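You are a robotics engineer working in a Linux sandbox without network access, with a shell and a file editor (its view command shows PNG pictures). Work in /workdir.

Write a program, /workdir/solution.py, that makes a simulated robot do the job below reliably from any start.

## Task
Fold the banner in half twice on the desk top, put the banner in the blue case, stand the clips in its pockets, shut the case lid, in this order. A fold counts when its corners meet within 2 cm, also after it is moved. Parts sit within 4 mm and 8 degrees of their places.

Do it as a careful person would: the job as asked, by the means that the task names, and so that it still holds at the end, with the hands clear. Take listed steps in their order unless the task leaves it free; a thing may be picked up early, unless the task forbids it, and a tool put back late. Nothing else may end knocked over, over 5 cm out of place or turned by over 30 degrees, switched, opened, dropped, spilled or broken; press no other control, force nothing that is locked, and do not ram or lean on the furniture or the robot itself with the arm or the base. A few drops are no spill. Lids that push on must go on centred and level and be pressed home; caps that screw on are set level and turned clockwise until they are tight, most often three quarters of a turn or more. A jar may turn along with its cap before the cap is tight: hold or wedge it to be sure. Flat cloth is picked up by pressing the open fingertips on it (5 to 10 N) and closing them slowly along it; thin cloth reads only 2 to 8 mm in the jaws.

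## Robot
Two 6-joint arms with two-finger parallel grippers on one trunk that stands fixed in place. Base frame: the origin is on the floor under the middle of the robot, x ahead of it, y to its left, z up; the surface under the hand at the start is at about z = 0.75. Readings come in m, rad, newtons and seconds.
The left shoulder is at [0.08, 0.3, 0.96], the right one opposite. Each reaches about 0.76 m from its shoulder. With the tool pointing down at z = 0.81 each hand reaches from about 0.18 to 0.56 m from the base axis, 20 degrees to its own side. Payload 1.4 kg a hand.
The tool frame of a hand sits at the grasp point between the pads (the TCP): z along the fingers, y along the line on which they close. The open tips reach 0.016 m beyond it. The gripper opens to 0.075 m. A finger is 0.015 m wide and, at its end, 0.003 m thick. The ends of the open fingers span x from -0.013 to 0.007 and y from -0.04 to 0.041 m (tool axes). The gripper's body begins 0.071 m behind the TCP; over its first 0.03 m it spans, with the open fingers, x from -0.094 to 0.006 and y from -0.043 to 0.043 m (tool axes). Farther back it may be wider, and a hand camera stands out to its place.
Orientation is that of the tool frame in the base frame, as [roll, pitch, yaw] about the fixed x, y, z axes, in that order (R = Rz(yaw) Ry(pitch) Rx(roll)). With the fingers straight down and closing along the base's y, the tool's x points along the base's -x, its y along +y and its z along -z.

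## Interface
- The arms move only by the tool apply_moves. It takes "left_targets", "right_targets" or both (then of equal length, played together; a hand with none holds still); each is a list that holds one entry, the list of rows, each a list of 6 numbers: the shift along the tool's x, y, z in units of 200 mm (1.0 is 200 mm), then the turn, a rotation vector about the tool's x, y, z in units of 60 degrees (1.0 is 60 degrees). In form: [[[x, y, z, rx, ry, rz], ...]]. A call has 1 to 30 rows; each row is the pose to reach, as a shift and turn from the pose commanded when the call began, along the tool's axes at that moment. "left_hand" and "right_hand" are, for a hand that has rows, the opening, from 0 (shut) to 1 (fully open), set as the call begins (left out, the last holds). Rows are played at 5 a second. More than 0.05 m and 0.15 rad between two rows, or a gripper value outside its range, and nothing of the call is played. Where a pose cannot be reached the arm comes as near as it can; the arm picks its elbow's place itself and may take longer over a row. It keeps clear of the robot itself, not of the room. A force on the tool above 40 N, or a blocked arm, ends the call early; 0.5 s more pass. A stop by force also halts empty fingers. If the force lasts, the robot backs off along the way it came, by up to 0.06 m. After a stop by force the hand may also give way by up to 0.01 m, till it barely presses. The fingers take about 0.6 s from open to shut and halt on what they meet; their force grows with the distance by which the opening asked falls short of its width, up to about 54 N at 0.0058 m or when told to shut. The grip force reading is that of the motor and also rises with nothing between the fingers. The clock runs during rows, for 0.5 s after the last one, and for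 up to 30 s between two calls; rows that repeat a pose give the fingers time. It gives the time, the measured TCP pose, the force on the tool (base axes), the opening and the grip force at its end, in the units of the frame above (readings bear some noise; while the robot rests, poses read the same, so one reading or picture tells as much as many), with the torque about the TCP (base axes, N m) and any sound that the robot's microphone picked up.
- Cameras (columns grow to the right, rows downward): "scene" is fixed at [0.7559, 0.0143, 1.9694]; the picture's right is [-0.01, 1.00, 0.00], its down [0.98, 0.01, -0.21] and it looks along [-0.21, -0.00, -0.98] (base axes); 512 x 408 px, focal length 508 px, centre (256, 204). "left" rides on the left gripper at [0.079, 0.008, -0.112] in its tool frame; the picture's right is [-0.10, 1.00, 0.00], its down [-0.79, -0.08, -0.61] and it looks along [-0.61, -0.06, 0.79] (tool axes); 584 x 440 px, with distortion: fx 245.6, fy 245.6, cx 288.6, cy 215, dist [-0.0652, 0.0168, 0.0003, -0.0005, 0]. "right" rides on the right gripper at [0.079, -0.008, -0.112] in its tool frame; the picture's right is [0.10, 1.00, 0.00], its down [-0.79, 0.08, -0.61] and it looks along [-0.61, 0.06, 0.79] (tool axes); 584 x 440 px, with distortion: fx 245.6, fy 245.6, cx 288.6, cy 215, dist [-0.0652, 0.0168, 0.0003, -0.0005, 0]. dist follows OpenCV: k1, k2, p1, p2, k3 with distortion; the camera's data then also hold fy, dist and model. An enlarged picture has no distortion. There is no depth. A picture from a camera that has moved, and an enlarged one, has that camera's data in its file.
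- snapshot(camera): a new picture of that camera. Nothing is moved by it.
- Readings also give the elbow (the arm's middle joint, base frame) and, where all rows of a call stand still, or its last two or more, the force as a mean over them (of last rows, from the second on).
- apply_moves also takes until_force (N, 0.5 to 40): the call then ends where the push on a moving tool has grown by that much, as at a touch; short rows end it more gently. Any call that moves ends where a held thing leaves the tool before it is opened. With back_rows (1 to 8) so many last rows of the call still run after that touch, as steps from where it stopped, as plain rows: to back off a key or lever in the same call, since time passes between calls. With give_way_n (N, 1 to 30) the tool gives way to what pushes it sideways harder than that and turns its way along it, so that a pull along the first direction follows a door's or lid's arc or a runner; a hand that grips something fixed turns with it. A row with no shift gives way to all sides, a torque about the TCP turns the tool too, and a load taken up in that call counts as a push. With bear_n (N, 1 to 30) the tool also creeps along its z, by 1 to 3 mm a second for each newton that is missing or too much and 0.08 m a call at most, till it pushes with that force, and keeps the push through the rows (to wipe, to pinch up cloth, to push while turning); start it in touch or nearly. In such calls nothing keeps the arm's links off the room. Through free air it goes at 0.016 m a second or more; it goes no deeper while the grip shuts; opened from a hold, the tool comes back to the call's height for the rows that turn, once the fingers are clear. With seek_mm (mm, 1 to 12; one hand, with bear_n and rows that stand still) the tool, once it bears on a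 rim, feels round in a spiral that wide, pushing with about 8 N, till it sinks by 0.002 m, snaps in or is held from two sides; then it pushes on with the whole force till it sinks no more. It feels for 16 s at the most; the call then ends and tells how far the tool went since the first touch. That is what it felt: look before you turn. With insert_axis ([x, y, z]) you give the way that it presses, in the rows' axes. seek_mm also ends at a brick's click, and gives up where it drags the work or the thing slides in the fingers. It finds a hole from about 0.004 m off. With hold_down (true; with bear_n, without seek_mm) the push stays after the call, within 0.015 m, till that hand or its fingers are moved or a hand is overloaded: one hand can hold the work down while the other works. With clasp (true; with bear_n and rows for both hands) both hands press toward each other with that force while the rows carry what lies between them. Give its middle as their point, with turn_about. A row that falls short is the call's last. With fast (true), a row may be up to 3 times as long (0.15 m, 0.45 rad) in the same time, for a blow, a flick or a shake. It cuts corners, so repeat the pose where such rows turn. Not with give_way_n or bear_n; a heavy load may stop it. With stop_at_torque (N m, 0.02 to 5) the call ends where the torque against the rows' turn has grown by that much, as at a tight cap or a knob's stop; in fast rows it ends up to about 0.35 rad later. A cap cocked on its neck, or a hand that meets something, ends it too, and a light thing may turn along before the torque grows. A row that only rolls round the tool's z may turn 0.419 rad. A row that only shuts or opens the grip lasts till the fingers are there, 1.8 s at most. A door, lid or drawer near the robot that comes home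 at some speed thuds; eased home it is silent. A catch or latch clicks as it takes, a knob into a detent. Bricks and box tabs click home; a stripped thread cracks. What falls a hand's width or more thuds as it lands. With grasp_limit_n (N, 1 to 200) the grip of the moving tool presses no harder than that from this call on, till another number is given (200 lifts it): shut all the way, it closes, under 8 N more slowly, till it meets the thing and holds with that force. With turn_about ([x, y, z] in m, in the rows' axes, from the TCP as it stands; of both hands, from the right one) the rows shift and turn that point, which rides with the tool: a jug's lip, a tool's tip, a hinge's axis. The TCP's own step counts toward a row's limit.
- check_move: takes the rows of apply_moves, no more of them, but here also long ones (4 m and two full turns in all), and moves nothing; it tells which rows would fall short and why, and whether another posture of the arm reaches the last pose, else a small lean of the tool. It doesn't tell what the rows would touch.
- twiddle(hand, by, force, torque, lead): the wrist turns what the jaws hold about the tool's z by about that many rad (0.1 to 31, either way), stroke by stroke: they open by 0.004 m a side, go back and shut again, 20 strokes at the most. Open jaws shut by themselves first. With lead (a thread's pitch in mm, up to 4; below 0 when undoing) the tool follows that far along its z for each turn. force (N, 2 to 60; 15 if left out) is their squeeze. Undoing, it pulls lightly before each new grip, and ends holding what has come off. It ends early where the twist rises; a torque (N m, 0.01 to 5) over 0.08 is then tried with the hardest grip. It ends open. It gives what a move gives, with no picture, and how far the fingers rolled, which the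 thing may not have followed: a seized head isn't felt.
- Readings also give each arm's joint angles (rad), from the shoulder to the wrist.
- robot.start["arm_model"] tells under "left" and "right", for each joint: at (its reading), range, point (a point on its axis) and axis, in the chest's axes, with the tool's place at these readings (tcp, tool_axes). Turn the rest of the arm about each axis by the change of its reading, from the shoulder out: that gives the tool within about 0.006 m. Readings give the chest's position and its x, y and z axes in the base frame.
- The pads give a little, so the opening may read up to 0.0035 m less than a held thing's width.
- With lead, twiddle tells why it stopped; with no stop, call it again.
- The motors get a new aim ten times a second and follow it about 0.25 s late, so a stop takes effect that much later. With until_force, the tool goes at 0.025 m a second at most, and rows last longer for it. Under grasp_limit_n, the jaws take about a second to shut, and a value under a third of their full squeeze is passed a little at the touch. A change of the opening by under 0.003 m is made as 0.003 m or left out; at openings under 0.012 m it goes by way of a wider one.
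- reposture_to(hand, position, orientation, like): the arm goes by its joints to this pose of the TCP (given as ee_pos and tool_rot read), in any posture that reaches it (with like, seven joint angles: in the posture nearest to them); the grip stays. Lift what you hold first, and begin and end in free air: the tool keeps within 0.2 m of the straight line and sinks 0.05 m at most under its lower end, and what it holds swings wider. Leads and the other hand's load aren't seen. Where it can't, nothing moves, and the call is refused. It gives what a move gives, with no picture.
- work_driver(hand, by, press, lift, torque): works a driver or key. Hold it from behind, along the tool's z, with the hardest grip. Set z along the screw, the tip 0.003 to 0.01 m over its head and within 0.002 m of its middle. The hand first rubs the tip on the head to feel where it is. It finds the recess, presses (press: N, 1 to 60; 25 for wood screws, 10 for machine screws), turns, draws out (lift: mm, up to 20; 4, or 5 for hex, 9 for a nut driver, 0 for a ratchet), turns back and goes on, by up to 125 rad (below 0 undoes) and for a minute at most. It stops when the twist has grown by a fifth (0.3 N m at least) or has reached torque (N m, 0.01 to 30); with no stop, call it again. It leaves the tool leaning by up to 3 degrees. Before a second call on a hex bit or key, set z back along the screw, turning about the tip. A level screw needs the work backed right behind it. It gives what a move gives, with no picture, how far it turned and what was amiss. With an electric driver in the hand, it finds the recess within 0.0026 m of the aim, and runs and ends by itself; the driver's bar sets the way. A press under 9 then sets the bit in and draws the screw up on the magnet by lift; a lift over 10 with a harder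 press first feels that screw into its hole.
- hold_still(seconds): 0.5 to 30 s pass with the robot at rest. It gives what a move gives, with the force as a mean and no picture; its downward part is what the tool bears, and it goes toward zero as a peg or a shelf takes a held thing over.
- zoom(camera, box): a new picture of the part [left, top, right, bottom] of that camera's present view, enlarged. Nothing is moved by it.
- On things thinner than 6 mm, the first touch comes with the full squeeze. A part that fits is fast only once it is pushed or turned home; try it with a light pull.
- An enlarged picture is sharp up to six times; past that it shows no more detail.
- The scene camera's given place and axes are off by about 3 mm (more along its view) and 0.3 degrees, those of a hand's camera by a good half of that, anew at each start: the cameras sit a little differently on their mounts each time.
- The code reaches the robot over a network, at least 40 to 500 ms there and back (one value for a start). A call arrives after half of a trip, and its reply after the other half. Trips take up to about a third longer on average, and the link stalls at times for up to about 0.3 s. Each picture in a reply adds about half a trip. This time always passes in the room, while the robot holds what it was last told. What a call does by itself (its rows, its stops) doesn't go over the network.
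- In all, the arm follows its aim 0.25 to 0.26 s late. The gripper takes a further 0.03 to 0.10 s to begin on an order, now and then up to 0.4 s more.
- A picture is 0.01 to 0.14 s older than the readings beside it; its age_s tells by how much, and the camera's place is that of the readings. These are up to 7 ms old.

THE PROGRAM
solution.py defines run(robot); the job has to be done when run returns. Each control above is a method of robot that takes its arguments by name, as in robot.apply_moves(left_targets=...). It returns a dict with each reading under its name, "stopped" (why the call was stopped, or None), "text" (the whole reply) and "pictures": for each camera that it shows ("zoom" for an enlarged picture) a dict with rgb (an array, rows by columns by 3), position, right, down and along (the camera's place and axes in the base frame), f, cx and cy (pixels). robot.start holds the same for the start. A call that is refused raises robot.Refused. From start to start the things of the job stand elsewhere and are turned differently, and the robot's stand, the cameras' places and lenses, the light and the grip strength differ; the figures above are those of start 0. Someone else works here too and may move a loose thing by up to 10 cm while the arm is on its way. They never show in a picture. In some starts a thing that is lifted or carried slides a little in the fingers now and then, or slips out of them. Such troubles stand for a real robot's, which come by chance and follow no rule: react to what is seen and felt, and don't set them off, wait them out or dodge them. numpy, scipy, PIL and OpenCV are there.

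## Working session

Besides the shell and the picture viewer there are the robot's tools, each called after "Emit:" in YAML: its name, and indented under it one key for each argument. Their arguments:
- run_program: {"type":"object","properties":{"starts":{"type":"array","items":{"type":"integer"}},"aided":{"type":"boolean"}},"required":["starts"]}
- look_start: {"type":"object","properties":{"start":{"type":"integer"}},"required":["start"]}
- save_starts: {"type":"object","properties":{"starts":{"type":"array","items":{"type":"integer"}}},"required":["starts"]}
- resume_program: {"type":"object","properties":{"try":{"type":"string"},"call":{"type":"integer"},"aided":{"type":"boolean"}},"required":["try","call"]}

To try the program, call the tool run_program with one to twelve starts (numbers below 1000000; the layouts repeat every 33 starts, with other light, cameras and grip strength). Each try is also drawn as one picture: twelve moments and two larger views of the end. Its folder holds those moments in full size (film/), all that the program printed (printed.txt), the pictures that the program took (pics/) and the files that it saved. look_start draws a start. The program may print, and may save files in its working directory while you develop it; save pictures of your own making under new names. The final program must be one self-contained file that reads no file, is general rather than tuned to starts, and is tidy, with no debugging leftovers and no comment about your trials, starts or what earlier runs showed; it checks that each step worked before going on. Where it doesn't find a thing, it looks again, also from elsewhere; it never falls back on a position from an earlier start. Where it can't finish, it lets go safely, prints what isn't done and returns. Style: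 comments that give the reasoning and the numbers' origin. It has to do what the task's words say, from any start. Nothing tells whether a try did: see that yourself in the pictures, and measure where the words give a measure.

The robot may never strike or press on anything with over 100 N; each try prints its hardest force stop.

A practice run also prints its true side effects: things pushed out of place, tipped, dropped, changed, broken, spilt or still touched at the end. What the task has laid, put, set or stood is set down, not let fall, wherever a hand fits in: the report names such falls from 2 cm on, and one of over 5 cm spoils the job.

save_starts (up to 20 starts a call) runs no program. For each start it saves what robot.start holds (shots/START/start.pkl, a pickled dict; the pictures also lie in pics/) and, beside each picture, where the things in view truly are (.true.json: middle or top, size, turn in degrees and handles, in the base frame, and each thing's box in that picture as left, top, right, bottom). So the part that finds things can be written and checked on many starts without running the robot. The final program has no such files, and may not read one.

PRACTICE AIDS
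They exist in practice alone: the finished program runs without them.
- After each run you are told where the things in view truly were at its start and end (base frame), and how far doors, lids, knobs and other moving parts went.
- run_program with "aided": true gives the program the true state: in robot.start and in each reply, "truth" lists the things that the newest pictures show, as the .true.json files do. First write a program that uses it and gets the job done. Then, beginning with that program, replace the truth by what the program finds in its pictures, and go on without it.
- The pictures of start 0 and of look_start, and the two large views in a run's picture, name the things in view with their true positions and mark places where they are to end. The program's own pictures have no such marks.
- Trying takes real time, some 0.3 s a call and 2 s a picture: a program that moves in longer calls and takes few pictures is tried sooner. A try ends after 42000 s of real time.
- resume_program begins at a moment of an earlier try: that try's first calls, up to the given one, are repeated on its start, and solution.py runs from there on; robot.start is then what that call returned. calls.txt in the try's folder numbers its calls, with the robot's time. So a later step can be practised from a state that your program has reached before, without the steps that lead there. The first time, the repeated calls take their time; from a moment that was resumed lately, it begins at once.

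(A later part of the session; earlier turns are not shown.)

```bash
cd /workdir && cat src/55_spread.py src/30_bannerview.py
```

```text
# ---------------------------------------------------------------------------------------------
# Spreading the banner out
# ---------------------------------------------------------------------------------------------

DIAGONAL = np.hypot(LONG, SHORT)
GRIP_INSET = 0.02  # a pinched corner is held about this far in
DROPS = {LONG: SHORT - GRIP_INSET, DIAGONAL: LONG * SHORT / DIAGONAL}
APEX_ASIDE = (LONG**2 - SHORT**2) / (2 * DIAGONAL)  # of the free corners from the diagonal's middle
PLEAT_HEIGHT = 0.022  # of the cloth that stands between the fingers
HEM = 0.042  # a pleat this far behind a corner leaves the corner itself free
PATIENCE = 1800  # seconds after which the banner is given up; spreading and folding it once take about 400
BEAM_X = 0.163  # the front of the beam that carries the arms


def length_held(span):
    """Which of the banner's lengths is taken to lie between hands that have it taut this far apart."""
    return DIAGONAL if span > LONG - 0.01 else LONG


class Spreader(ClothHands):
    """Opens the heap out: by a corner, then by the diagonal, then by a long side.

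    Each time the banner is hung and laid down again, the part that hung lowest trails behind, smooth and easy to take.
    """

    def __init__(self, arms, eyes):
        super().__init__(arms, eyes)
        self.tried = []

    def take_any(self, view):
        """Pinch the tip that is most like a corner. Returns the hand that holds it, or None."""
        def unlikeness(tip):
            return tip.angle - 5 * norm(tip.place - view.middle)

        tips = sorted(view.tips, key=unlikeness)[:4] + [view.tip_toward([-1, side]) for side in (-1, 0, 1)]
        choices = [choice for tip, hand in product(tips, HANDS) for choice in self.pinch_choices(hand, tip, ON_HEAP)[:1]]
        # A tip that has been tried in vain gives way to another.
        pinch = min(choices, default=None, key=lambda choice: unlikeness(choice.tip) + 0.3 * choice.cost + 0.3 * (choice.hand == "right")
                    + sum(norm(choice.tip.place - place) < 0.03 for place in self.tried))
        if pinch is None:
            raise Trouble("the banner is out of reach")
        self.tried.append(pinch.tip.place)
        return pinch.hand if self.pinch([pinch]) else None

    def take_trailing(self, hand, expected, most_unlike):
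        """Pinch the corner that trails about there, while the other hand keeps its hold. Returns whether that worked."""
        other = self.arms.aim[OTHER[hand]]

        def unlikeness(tip):
            return 10 * norm(tip.place - expected.place) + abs(wrap(bearing(tip.inward) - bearing(expected.inward))) + max(tip.angle - 1.7, 0)

        def tip_in(view):
            dbg_view(view, self)
            tips = view.tips + [view.tip_toward(-expected.inward)] if view.found else []
            return min((tip for tip in tips if view.seen[tip.index] and unlikeness(tip) < most_unlike), key=unlikeness, default=None)

        self.park([hand])
        tip = tip_in(self.eyes.banner())
        if tip is None:
            # The arm that holds may hide it from the scene camera.
            above = at(np.maximum(expected.place - [0.03, 0], [0.29, -1]), 0.2)
            hovers = [upright(hand, above, outward(hand, above) + twist) for twist in (0, 0.4, -0.4, 0.8, -0.8)]
            hover = max(hovers, key=lambda pose: round(min(between_arms({hand: pose, OTHER[hand]: other}), 2 * ARM_ROOM), 2))
            if not self.travel({hand: hover}, {hand: FULL_GAP}, 0.12, wait=2):
                tip = tip_in(self.eyes.banner_near(hand, expected.place, LAYER, 0.22))
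        if tip is None:
            return False
        log('trailing', hand[0], 'exp', mm(expected.place), 'off', mm(tip.place - expected.place), 'from holder', mm(norm(tip.place - other[0][:2])), round(unlikeness(tip), 1))
        choices = [choice for choice in self.pinch_choices(hand, tip, ON_TIP)[:40] if all(
            between_arms({hand: choice.pose(rise), OTHER[hand]: other}) > ARM_ROOM for rise in (0, 0.1))]
        return bool(choices) and self.pinch(choices[:1])

    def take_tail(self, holder):
        """Hung by any point, the banner's lowest point is a corner: lay that down sideways for the other hand to take."""
        arms, way = self.arms, np.array([0.0, SIDE[holder]])
        # Clear of the case, and where one hand can hold it high and the other reach it.
        beside = self.case.place[1]
        y = max(beside + 0.19, -0.13) if holder == "left" else np.clip(beside + 0.4, 0.03, 0.22)
        place = np.array([max(self.edge + 0.12, 0.36), y])

        def station(point, height, lean=0.0):
            # Leaning the way it goes, the hand leaves room over the tail.
            axes = turn(np.append(across(way), 0) * lean) @ tool(outward(holder, point))
            return fingertips_at(holder, at(point, height), axes)

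        midway = (fingertips(arms.aim[holder])[:2] + place + 0.1 * way) / 2
        if arms.go(holder, station(midway, 0.3), station(place, 0.53), speed=0.3, wait=2):
            return False
        if not self.shake({holder: np.append(SWING * way, -0.03)}):
            return False
        dbg_hung(self, 'single', holder)
        path = [station(place + along * way, height, lean) for along, height, lean in ((0.1, 0.42, 0), (0.26, 0.28, 0.3), (0.38, 0.2, 0.6))]
        if arms.go(holder, *path, speed=0.3) or not self.holds(holder):
            return False
        return self.take_trailing(OTHER[holder], Tip.square(place + 0.04 * way, way), 3.2)

    @property
    def overhang(self):
        """How far before the desk's edge the banner is let down."""
        return min((self.edge - BEAM_X) * 0.6, 0.05)

    def hanging_lane(self):
        """Where the banner can hang and be shaken clear of the case and of the robot."""
        return Lane([max(self.edge + 0.07, 0.31), max(self.case.place[1] + 0.39, 0.0)], 0.0)

    def stretch(self, grasp):
        """Lift the banner with both hands and draw it taut. Returns the grasp as it is then, or None."""
        lane, height = self.hanging_lane(), grasp.drop + 0.06
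        if not self.hang(grasp, lane, -HANG_BACK, height):
            return None
        # The arms are soft: where the hands no longer follow, the cloth is taut.
        while grasp.span < DIAGONAL and grasp.span - self.span() < 0.022:
            grasp = grasp.spanning(grasp.span + 0.025)
            if not self.carry([grasp.poses(lane, -HANG_BACK, height)], 0.1):
                return None
        log('taut', mm(self.span() - 0.008)); dbg_hung(self, 'taut')
        return grasp.spanning(self.span() - 0.008)

    def stretch_corners(self, span):
        """The same for hands that hold a corner each and start this far apart."""
        aim = self.arms.aim
        slant = bearing(aim["left"][0] - aim["right"][0]) - np.pi / 2
        # Hands that point nearly along their arms take least room; a twisted grip does no harm at this stage.
        axes = {hand: tool(np.clip(wrap(yaw_of(aim[hand][1]) - slant) + 0.4 * SIDE[hand], -0.7, 0.7) - 0.4 * SIDE[hand]) for hand in HANDS}
        grasp = self.stretch(Grasp(axes, {hand: SIDE[hand] * span / 2 for hand in HANDS}, DROPS[LONG]))
        return grasp and Grasp(axes, grasp.lefts, DROPS[length_held(grasp.span)])

    def leave_to(self, holder):
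        """The other hand lets go of the hanging banner."""
        self.arms.grip({OTHER[holder]: 0.05})
        self.park([OTHER[holder]])

    def take_diagonal(self, holder):
        """Each hand in turn takes the lowest corner, till the two hold opposite ones. Returns the grasp, or None."""
        # Good holds on the diagonal measured 0.46 to 0.49 m; in the end a worse one will do.
        for least in (0.45, 0.44, 0.41, 0.0):
            grasp = self.take_tail(holder) and self.stretch_corners(0.33)
            if not grasp or grasp.span > least:
                return grasp
            holder = OTHER[holder]
            self.leave_to(holder)

    @lru_cache(None)
    def ease_when_flat(self, x, y, ahead):
        """What it costs to take the banner this far behind its near edge, which is laid to (x, y) or comes to lie a little beyond."""
        lanes = Lane([x, y], 0.0), Lane([x + 0.02, y + 0.01], 0.07)
        return np.mean([pinching_cost(self.best_pair([lane.sides(ahead, LONG)], ON_FLAT, PLEAT)) for lane in lanes])

    def plan_lay(self, grasp, next_pinches):
        """The best lane in which to lay the banner down, away from the robot, to be pinched next at these depths."""
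        widths = (LONG, LONG) if length_held(grasp.span) == LONG else (0, grasp.span)
        lane, cost = self.best_lane(grasp, self.lanes(widths, grasp.drop, [0.0], (0.035, 0.06, 0.085)), lambda lane: [(lane, grasp.drop, 0.012)],
                                    lambda lane: sum(self.ease_when_flat(*lane.origin, ahead) for ahead in next_pinches))
        log('lane', mm(lane.origin), round(lane.slant, 2), 'cost', round(cost, 1))
        return lane

    def lay(self, grasp, next_pinches):
        """Shake the banner and lay it down. Returns the lane, or None.

        Its lower edge goes down between the robot and the desk and is drawn up over the desk's edge,
        which opens corners that are bent under.
        """
        lane, drop = self.plan_lay(grasp, next_pinches), grasp.drop
        aloft = Lane([self.hanging_lane().origin[0], lane.origin[1]], 0.0)
        if not (self.carry([grasp.poses(aloft, -HANG_BACK, drop + 0.07)]) and self.shake_out(aloft)):
            return None
        dbg_hung(self, 'shaken')
        brink = self.edge - lane.origin[0]
        gap = brink - self.overhang
        stations = [(gap, drop - 0.08), (brink + 0.05, drop - 0.11), (0.6 * drop, 0.07), (drop - 0.035, 0.03), (drop, 0.012)]
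        laid = (self.carry([grasp.poses(lane, gap, drop + 0.04)], 0.12, wait=5)
                and self.carry([grasp.poses(lane, *station) for station in stations], [0.12, 0.12, 0.15, 0.12, 0.08]))
        return lane if laid else None

    def upper_corner(self, lane):
        """For the banner laid down by its diagonal: the hand on whose side the upper layer's free corner lies, and about where.

        Only one face is printed, with a stripe along each short side, so just one of the two layers shows a stripe:
        the upper one if the middle, where they overlap, shows print too.
        """
        view = self.eyes.banner()
        if view.found:
            lane = Lane(lane.point(lane.local(view.line - lane.origin)[:, 0].min()), lane.slant)
        striped = max(HANDS, key=lambda hand: view.printed(lane, (0, 0.1), sorted([0.02 * SIDE[hand], 0.25 * SIDE[hand]])))
        # The middle's share of print measured over 0.16 on the front and under 0.02 on the back.
        hand = striped if view.printed(lane, (0.13, 0.3), (-0.08, 0.08)) > 0.07 else OTHER[striped]
        dbg_view(view, self); log('upper', hand, 'striped', striped, round(view.printed(lane, (0.13, 0.3), (-0.08, 0.08)), 2))
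        return hand, Tip.square(lane.point(0.015, SIDE[hand] * APEX_ASIDE), lane.ahead)

    def open_out(self, view):
        """Take the heap up and lay it down by a long side. A hand that took the lower layer's corner would twist it."""
        holder = self.take_any(view)
        grasp = holder and self.take_diagonal(holder)
        for _ in range(3):
            by_side = grasp and length_held(grasp.span) == LONG
            lane = grasp and self.lay(grasp, [HEM] if by_side else [])
            if not lane:
                break
            if by_side:
                self.release(dict.fromkeys(HANDS, 0.6 * lane.ahead), 0.05)
                break
            taker, corner = self.upper_corner(lane)
            self.release({taker: 0.6 * lane.ahead}, 0.05)
            grasp = self.take_trailing(taker, corner, 2.4) and self.stretch_corners(0.27)
            if grasp and grasp.span < SHORT + 0.01:
                self.leave_to(OTHER[taker])
                grasp = self.take_diagonal(OTHER[taker])
        self.let_go()

    def turn_over(self, pinches):
        """Lay the banner down anew by a pleat behind each near corner, so that its far edge trails and is drawn flat.

        A pinched corner stays creased; these are only turned up in a hem, which falls open when it next hangs.
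        """
        grasp = self.pinch(pinches, flat=True) and self.stretch(Grasp.of(pinches, SHORT - HEM - PLEAT_HEIGHT))
        lane = grasp and self.lay(grasp, [HEM, SHORT / 2])
        if lane:
            self.release(dict.fromkeys(HANDS, lane.ahead), 0.04)
        self.let_go()
        return bool(lane)

    def measure(self, slant=0.0):
        """The banner as a sheet, from a picture that it fills."""
        line = self.look().line
        low, high = line.min(0) - 0.03, line.max(0) + 0.03
        return Sheet(BannerView(self.eyes.desk(low, high), low, high), slant)

    @staticmethod
    def is_open(sheet):
        """Whether the banner lies in one layer but for its edges, with a long side toward the robot."""
        return (sheet.view.area > 0.55 * LONG * SHORT and -0.06 < sheet.width - LONG < 0.02
                and all(55 < np.degrees(corner.angle) < 130 for corner in sheet.near))

    @staticmethod
    def is_smooth(sheet, most_lack):
        """Whether its near edge has its whole length and two whole corners."""
        return sheet.width > LONG - 0.012 and all(corner.lack < most_lack and 80 < np.degrees(corner.angle) < 103 for corner in sheet.near)

    def spread(self, make_room):
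        """Returns the sheet once both long edges in turn have lain smooth toward the robot."""
        turns, smooth, self.tried = 0, False, []
        while self.arms.state["time"] < PATIENCE:
            make_room()
            sheet = self.measure(); dbg_sheet(self, sheet)
            # Blur takes up to 5 mm off a whole corner; one that is turned in lacks 11 mm or more.
            was_smooth, smooth = smooth, self.is_open(sheet) and self.is_smooth(sheet, 0.007 + 0.001 * turns)
            if smooth and was_smooth and sheet.depths.min() > SHORT - HEM - 0.03:
                return sheet
            pinches = turns < 6 and self.is_open(sheet) and self.best_pair([sheet.on_sides(HEM)], ON_FLAT, PLEAT)
            log('ROUND', 'turn' if pinches else 'diagonal', smooth)
            if pinches:
                turns, smooth = turns + 1, self.turn_over(pinches) and smooth
            else:
                turns, smooth = 0, False
                self.open_out(self.look())
        raise Trouble("the banner would not lie or fold neatly")
# ---------------------------------------------------------------------------------------------
# Seeing the banner
# ---------------------------------------------------------------------------------------------

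LONG, SHORT = 0.42, 0.297  # the banner's sides, measured where it lay flat


class Tip:
    """A pointed place of the banner's outline, with the two edges that leave it."""

    def __init__(self, place, edges, index=0):
        self.place, self.edges, self.index = place, edges, index
        self.inward = unit(edges[0] + edges[1])
        self.angle = float(np.arccos(np.clip(edges[0] @ edges[1], -1, 1)))
        self.lack = 0.0  # by how much the cloth falls short of it

    @classmethod
    def square(cls, place, inward):
        return cls(place, [heading(bearing(inward) + side * np.pi / 4) for side in (-1, 1)])

    @classmethod
    def side(cls, place, inward):
        """A place on a straight edge."""
        tip = cls(place, [-across(inward), across(inward)])
        tip.inward = inward
        return tip


class BannerView:
    """The banner's outline on the desk and the tips of that outline, from one picture."""

    def __init__(self, camera, low, high, height=0.002):
        self.camera = camera
        self.chart = chart = Chart(low, high, height)
        self.tint = camera.sample(np.where(camera.hidden, 0, purpleness(camera.rgb)), chart.points)
        self.hidden = cv2.dilate(camera.sample(camera.hidden.astype(np.uint8), chart.points, 1), disc(4))
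        self.hidden[[0, 1, -2, -1]] = self.hidden[:, [0, 1, -2, -1]] = 1
        ground = cv2.morphologyEx((self.tint > 0.3).astype(np.uint8), cv2.MORPH_OPEN, disc(1))
        # The print is too pale to tell from the floor by itself, but it is never far from the ground colour.
        mask = ground | (cv2.morphologyEx(ground, cv2.MORPH_CLOSE, disc(11)) & (self.tint > 0.06))
        labels, count = ndimage.label(ndimage.binary_fill_holes(cv2.morphologyEx(mask, cv2.MORPH_CLOSE, disc(2))))
        sizes = np.bincount(labels.ravel(), minlength=2)[1:]
        self.mask = labels == 1 + sizes.argmax()
        self.area = sizes.max() * chart.cell**2
        self.found = self.area > 4e-4
        self.tips, self.line = [], np.zeros((0, 2))
        if self.found:
            self.middle = chart.points[self.mask][:, :2].mean(0)
            self.line = self._even(chart.outline(self.mask))
            self.seen = chart.read(self.hidden, self.line) == 0
            self.tips = self._find_tips()

    @staticmethod
    def _even(line):
        """The outline smoothed and with one point for each millimetre."""
        line = ndimage.gaussian_filter1d(line, 1.5, axis=0, mode="wrap")
        line = np.vstack([line, line[:1]])
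        run = np.append(0, np.cumsum(np.linalg.norm(np.diff(line, axis=0), axis=1)))
        steps = np.arange(0, run[-1], 0.001)
        return np.column_stack([np.interp(steps, run, line[:, k]) for k in (0, 1)])

    def _find_tips(self):
        line = self.line
        ahead, behind = np.roll(line, -18, 0) - line, np.roll(line, 18, 0) - line
        opening = (np.arctan2(behind[:, 1], behind[:, 0]) - np.arctan2(ahead[:, 1], ahead[:, 0])) % (2 * np.pi)
        sharpest = (opening == ndimage.minimum_filter1d(opening, 31, mode="wrap")) & (opening < np.radians(140))
        return [self._tip_at(index) for index in np.flatnonzero(sharpest & self.seen)]

    def _tip_at(self, index):
        sides = [self.line[(index + sign * np.arange(5, 26)) % len(self.line)] for sign in (1, -1)]
        edges = [unit(side[10:].mean(0) - side[:10].mean(0)) for side in sides]
        tip = Tip(self.line[index], edges, index)
        if tip.angle > np.radians(150):
            tip.inward = across(unit(edges[0] - edges[1]))
        return tip

    def tip_toward(self, direction):
        """The place of the outline that sticks out farthest in a direction."""
        index = int(np.argmax(self.line @ direction))
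        return min([tip for tip in self.tips if norm(tip.place - self.line[index]) < 0.012] or [self._tip_at(index)],
                   key=lambda tip: tip.angle)

    def straight(self, index, steps):
        """A point of the line that fits the outline these steps on from an index, and its direction."""
        part = self.line[(index + steps) % len(self.line)]
        way = np.linalg.svd(part - part.mean(0), full_matrices=False)[2][0]
        return part.mean(0), way * np.sign(way @ (part[-1] - part[0]))

    def corner_toward(self, direction):
        """The corner farthest in a direction, placed where its two edges would meet even if it is turned in."""
        corner = self.tip_toward(direction)
        for _ in range(2):
            (first, onward), (second, back) = (self.straight(corner.index, sign * np.arange(28, 86)) for sign in (1, -1))
            if abs(onward @ back) < 0.9:
                place = first + onward * np.linalg.solve(np.column_stack([onward, -back]), second - first)[0]
                gaps = np.linalg.norm(self.line - place, axis=1)
                corner = Tip(place, [onward, back], int(gaps.argmin()))
                corner.lack = max(0.0, -cv2.pointPolygonTest(self.line.astype(np.float32), tuple(map(float, place)), True))
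        return corner

    def along_edge(self, corner, sign, distance):
        """The place on the outline that far from a corner, counterclockwise if the sign is 1."""
        order = (corner.index + sign * np.arange(len(self.line))) % len(self.line)
        index = order[np.argmax(np.linalg.norm(self.line[order] - corner.place, axis=1) >= distance)]
        return Tip.side(self.line[index], across(self.straight(index, np.arange(-22, 41) * sign)[1] * sign))

    def printed(self, lane, aheads, lefts):
        """The share of the banner that shows print in this part of a lane."""
        local = lane.local(self.chart.points[..., :2] - lane.origin)
        part = (cv2.erode(self.mask.astype(np.uint8), disc(4)) > 0) & (self.hidden == 0)
        for axis, (low, high) in enumerate((aheads, lefts)):
            part &= (low < local[..., axis]) & (local[..., axis] < high)
        return (self.tint[part] < 0.3).sum() / (part.sum() + 100)


class Lane:
    """A strip of the desk along which the banner is drawn out; its trailing edge comes to rest at the origin."""

    def __init__(self, origin, slant, cost=0.0):
        self.origin, self.slant, self.cost = np.array(origin), slant, cost
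        self.ahead, self.left = heading(slant), across(heading(slant))

    @classmethod
    def behind(cls, tips):
        """The lane that starts at an end of the banner, given as its left and right tip."""
        return cls((tips[0].place + tips[1].place) / 2, bearing(tips[0].place - tips[1].place) - np.pi / 2)

    def point(self, ahead, left=0.0):
        return self.origin + ahead * self.ahead + left * self.left

    def local(self, way):
        return np.stack([way @ self.ahead, way @ self.left], -1)

    def sides(self, ahead, width):
        """The places that far ahead on the left and the right edge of a cloth in the lane."""
        return [Tip.side(self.point(ahead, side * width / 2), -side * self.left) for side in (1, -1)]

    def ends(self, depth, left=0.0):
        """The places on the far and the near edge of a cloth in the lane."""
        return [Tip.side(self.point(depth, left), -self.ahead), Tip.side(self.point(0, left), self.ahead)]


class Sheet(Lane):
    """The banner as a lane of about the given slant that starts between its two near corners."""

    def __init__(self, view, slant):
        way = Lane([0, 0], slant)
        self.view, self.near = view, [view.corner_toward(0.8 * side * way.left - way.ahead) for side in (1, -1)]
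        lane = Lane.behind(self.near)
        super().__init__(lane.origin, lane.slant)
        self.width = norm(self.near[0].place - self.near[1].place)
        local = self.local(view.line - self.origin)
        self.extent = np.ptp(local, axis=0)
        # The depth in each of five strips, which a layer that sticks out adds to.
        strips = [local[abs(local[:, 1] - share * self.width) < 0.06 * self.width, 0] for share in (0.4, 0.2, 0, -0.2, -0.4)]
        self.depths = np.array([np.ptp(strip) if len(strip) else 0.0 for strip in strips])
        self.depth = float(np.median(self.depths))
        log('sheet', mm(self.origin), round(self.slant, 2), 'w', mm(self.width), 'd', mm(self.depths), 'ext', mm(self.extent), 'corners', [(mm(c.lack), round(np.degrees(c.angle))) for c in self.near], 'A', round(view.area, 3))

    def is_neat(self, width, depth):
        """Whether its outline is that of a good fold of this size.

        Layers that are 2 cm apart add as much to the width, or half as much to the depth; a rounded crease takes some off.
        """
        return (width - 0.014 < self.width and self.extent[1] < width + 0.016 and max(corner.lack for corner in self.near) < 0.013
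                and depth - 0.022 < self.depths.min() and self.depths.max() < depth + 0.008)

    def on_sides(self, distance):
        """The places on the left and the right edge that far from the near corners."""
        return [self.view.along_edge(corner, sign, distance) for corner, sign in zip(self.near, (-1, 1))]
```

```bash
cd /workdir; for r in 036 037 038 039; do echo == $r; tail -n +11 runs/${r}_start7/log.txt | grep -v "checkpoint\|TEXT" | cut -c1-190; done; sed -n '/def fold_again/,$p' src_v9/60_fold.py
```

```text
== 036
[316.5|316] plan [('[448,103]', -90, 0), ('[302,103]', 90, 0)] [682,4,-732] [377,262] -1.5 1.8
[328.3|370] STOP row 1 (right hand): the held thing left the tool
[332.6|398] pinch r [302,103] ang 180 yaw 90 tilt 0.0 askew 0  press -1,2,7 shut 24,3,7 up 25,-3,18 gap 0.0013
[332.6|405]   keel near [[-3,193,1],[2,200,1],[9,-186,1],[0,-169,2]] [0.0399, 0.0013]
[335.5|430]   keel aside [[-7,186,1],[-2,194,1],[10,-188,1],[0,-171,2]] [0.0399, 0.0013]
[348.2|564] pinch l [448,103] ang 180 yaw -90 tilt 0.0 askew 0  press -1,1,1 shut -1,1,0 up 24,-1,23 gap 0.0
[359.2|702] pinch l [448,103] ang 180 yaw -90 tilt 0.0 askew 0  press -0,-1,-0 shut 8,2,0 up 30,-2,22 gap 0.0026
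[359.2|713]   keel taken [[-4,188,1],[-1,196,1],[32,-192,1],[23,-177,2]] [0.0026, 0.0013]
[363.1|831] STOP row 16 (right hand): the held thing left the tool
[373.7|862] sheet [298,327] -2.54 w 42 d [0,0,0,0,0] ext [220,314] corners [('30', 57), ('67', 33)] A 0.038
[373.7|862] FOLD2 true 321 [[167,203,1],[36,36,1],[82,353,1],[91,338,2]]
== 037
[316.5|243] plan [('[487,137]', 0, 0), ('[346,137]', 0, 0.75)] [407,202] -1.5 1.2
[332.9|347] pinch l [487,137] ang 180 yaw 0 tilt 0.0 askew 90  press 0,-0,-1 shut -5,0,-1 up -1,-0,23 gap 0.0017
[332.9|353]   keel pleat [[16,195,1],[18,199,1],[29,-198,1],[26,-194,1]] [0.0017, 0.0403]
[334.8|366]   keel drawn [[15,193,1],[17,198,1],[29,-196,1],[26,-192,1]] [0.0017, 0.0403]
[341.4|418]    floor 22 [8,-17,27]
[342.4|427]    floor 17 [1,-1,20]
[343.4|435]    floor 12 [1,0,16]
[344.3|443]    floor 7 [2,1,15]
[354.7|540] pinch r [346,137] ang 180 yaw 0 tilt 0.8 askew 90  press 1,-2,15 risen 0,1,20 up -0,1,20 gap 0.0
[360.8|578] sheet [424,344] -1.55 w 145 d [374,372,372,372,373] ext [375,151] corners [('2', 89), ('1', 93)] A 0.054
[360.8|578] FOLD2 true 373 [[3,-73,1],[-1,-72,1],[372,-72,1],[368,-74,1]]
== 038
[317.0|248] plan [469,167] 0 [344,167] 0.3 [-0.75, 0.29] [375,209] -1.35 1.7
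[337.1|397] pinch l [477,167] ang 180 yaw 0 tilt 0.0 askew 90  press -0,1,-1 shut -6,1,-2 up -1,0,24 gap 0.0017
[337.1|404]   keel pleat [[17,194,1],[20,200,1],[30,-197,1],[28,-195,1]] [0.0017, 0.0403]
[340.4|432]   keel drawn [[16,193,1],[19,200,1],[29,-196,1],[28,-194,1]] [0.0017, 0.0403]
[345.2|478]    hover [-1,0,-1]
[346.8|489]    floor 14 [-2,-3,-2]
[347.7|497]    floor 9 [0,1,2]
[348.7|506]    floor 4 [1,1,5]
[349.7|514]    floor -1 [2,3,10]
[354.7|561]    risen [0,-1,-1]
[358.9|601]    shut [0,0,3]
[358.9|605]   keel taken [[7,182,1],[8,186,1],[27,-193,1],[26,-191,1]] [0.0017, 0.0033]
[369.6|709]    still [[-10,-40,-206],[3,-36,-213],[4,-37,-213],[15,-42,-202]] span 126
[382.3|837]    down [[-179,-55,-14],[-182,-54,-16],[-179,-55,-16],[-172,-57,-16]] span 116
[389.8|888] sheet [394,206] -1.43 w 148 d [201,206,210,210,211] ext [211,151] corners [('2', 88), ('3', 91)] A 0.03
[389.8|888] FOLD2 true 11 [[4,-71,3],[1,-70,1],[4,-71,1],[11,-72,1]]
[389.8|892] case [430,-315] [ -0.3 104.8] 0.93
[389.8|892] STOW ('[424,-2]', 0)
[403.1|963] pinch r [424,-2] ang 180 yaw 8 tilt 0.0 askew 0  press -2,1,6 shut 29,-10,6 up 28,-3,19 gap 0.003
[403.1|973]    lifted [[16,-29,-25],[16,-28,-25],[16,-28,-25],[16,-29,-25]] [8,3,8,4]
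[410.8|1051]    over [[25,-76,-23],[26,-69,-24],[26,-69,-24],[26,-69,-24]] [68,2,1,67]
[418.9|1110] case [430,-315] [ -0.3 104.8] 0.94
[418.9|1112] STOWED x [-47,122] y [-99,108]
[418.9|1112] FOLD3 true 67 [[409,-257,19],[416,-192,6],[415,-193,6],[416,-193,5]]
[418.9|1112] STOW RESULT True
== 039
[317.2|372] plan [469,167] 0 [344,167] 0.45 [-0.75, 0.18] [375,239] -1.35 2.2
[337.4|605] pinch l [477,167] ang 180 yaw 0 tilt 0.0 askew 90  press 1,1,-1 shut -5,2,-2 up -1,1,23 gap 0.002
[337.4|614]   keel pleat [[15,192,1],[18,198,1],[25,-197,1],[22,-194,1]] [0.002, 0.0403]
[340.7|657]   keel drawn [[17,189,1],[20,194,1],[25,-194,1],[22,-191,1]] [0.002, 0.0403]
[346.5|746]    hover [0,-1,-1]
[348.0|765]    floor 14 [-2,-5,-6]
[348.9|777]    floor 9 [0,-3,-1]
[349.9|789]    floor 4 [1,-1,4]
[350.9|803]    floor -1 [2,0,9]
[354.9|862]    risen [0,-1,-1]
[359.2|922]    shut [-1,-1,1]
[359.2|928]   keel taken [[17,185,1],[19,191,1],[21,-188,1],[16,-184,1]] [0.002, 0.0125]
[371.2|1085]    still [[-5,-25,-204],[-20,20,-220],[-13,15,-221],[-4,-76,-170]] span 126
[384.8|1248]    down [[-178,-64,-11],[-221,19,-11],[-220,22,-11],[-129,-102,-11]] span 127
[391.9|1305] sheet [396,232] -1.31 w 176 d [126,231,251,225,223] ext [260,218] corners [('2', 101), ('0', 97)] A 0.039
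[391.9|1305] FOLD2 true 154 [[-1,-88,1],[-43,-5,1],[-41,-1,1],[47,-127,1]]
    def fold_again(self, strip):
        """One end of the strip onto the other. Returns the packet if the corners meet, else None.

        From above, the fingers would catch only the upper layer at the open side. So the pleat is begun at the crease,
        where the layers are one, and raised right across before the second hand takes it.
        """
        keels = self.keels(strip, strip.depth)
        if not keels:
            return None
        keel, grasp = keels[0], keels[0].grasp()
        lanes = self.lanes((SHORT / 2, SHORT / 2), LONG / 2, np.arange(-1.5, -0.5, 0.15), (0.04, 0.07))
        lane, cost = self.best_fold_lane(grasp, lanes, self.ease_of_stowing)
        log('plan', mm(keel.held), keel.pinch.tilt, mm(keel.place), keel.tilt, [round(float(np.arcsin(keel.axes[h][1, 2])), 2) for h in HANDS], mm(lane.origin), round(lane.slant, 2), round(cost, 1))
        if self.pinch([keel.pinch], flat=True) and not dbg_keel(self, 'pleat', strip):
            if not (self.arms.go("left", keel.holding(), speed=0.15) or dbg_keel(self, 'drawn', strip)) and self.take_keel(keel):
                dbg_keel(self, 'taken', strip)
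                self.lay_folded(grasp, lane)
        self.let_go()
        packet = self.measure(lane.slant)
        return packet if dbg_fold(self, 2, packet) else None
```

```bash
cd /workdir && ls runs/040_start7/pics | grep png | tr '\n' ' '; python3 - <<'P'
from PIL import Image
import numpy as np,glob
fs=sorted(glob.glob('runs/040_start7/pics/*.png'))
fs=[f for f in fs if 245<=int(f.split('/')[-1][:3])<=290 and ('left' in f or 'right' in f)]
print(fs)
ims=[Image.fromarray(np.clip(np.array(Image.open(f).convert('RGB'))*1.6,0,255).astype('uint8')) for f in fs]
W=584;H=440
s=Image.new('RGB',(W*3,H*3))
for k,i in enumerate(ims[:9]): s.paste(i,((k%3)*W,(k//3)*H))
s.save('v/a.png')
P
```

```text
210_zoom.png 213_zoom.png 214_zoom.png 223_left.png 224_right.png 228_scene.png 230_scene.png 235_zoom.png 236_zoom.png 245_left.png 251_zoom.png 255_right.png 264_right.png 268_right.png 269_zoom.png 274_left.png 285_left.png 289_left.png 290_zoom.png 295_scene.png 298_scene.png 303_zoom.png 304_zoom.png 305_zoom.png 313_right.png 314_scene.png 321_zoom.png 322_zoom.png ['runs/040_start7/pics/245_left.png', 'runs/040_start7/pics/255_right.png', 'runs/040_start7/pics/264_right.png', 'runs/040_start7/pics/268_right.png', 'runs/040_start7/pics/274_left.png', 'runs/040_start7/pics/285_left.png', 'runs/040_start7/pics/289_left.png']
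```

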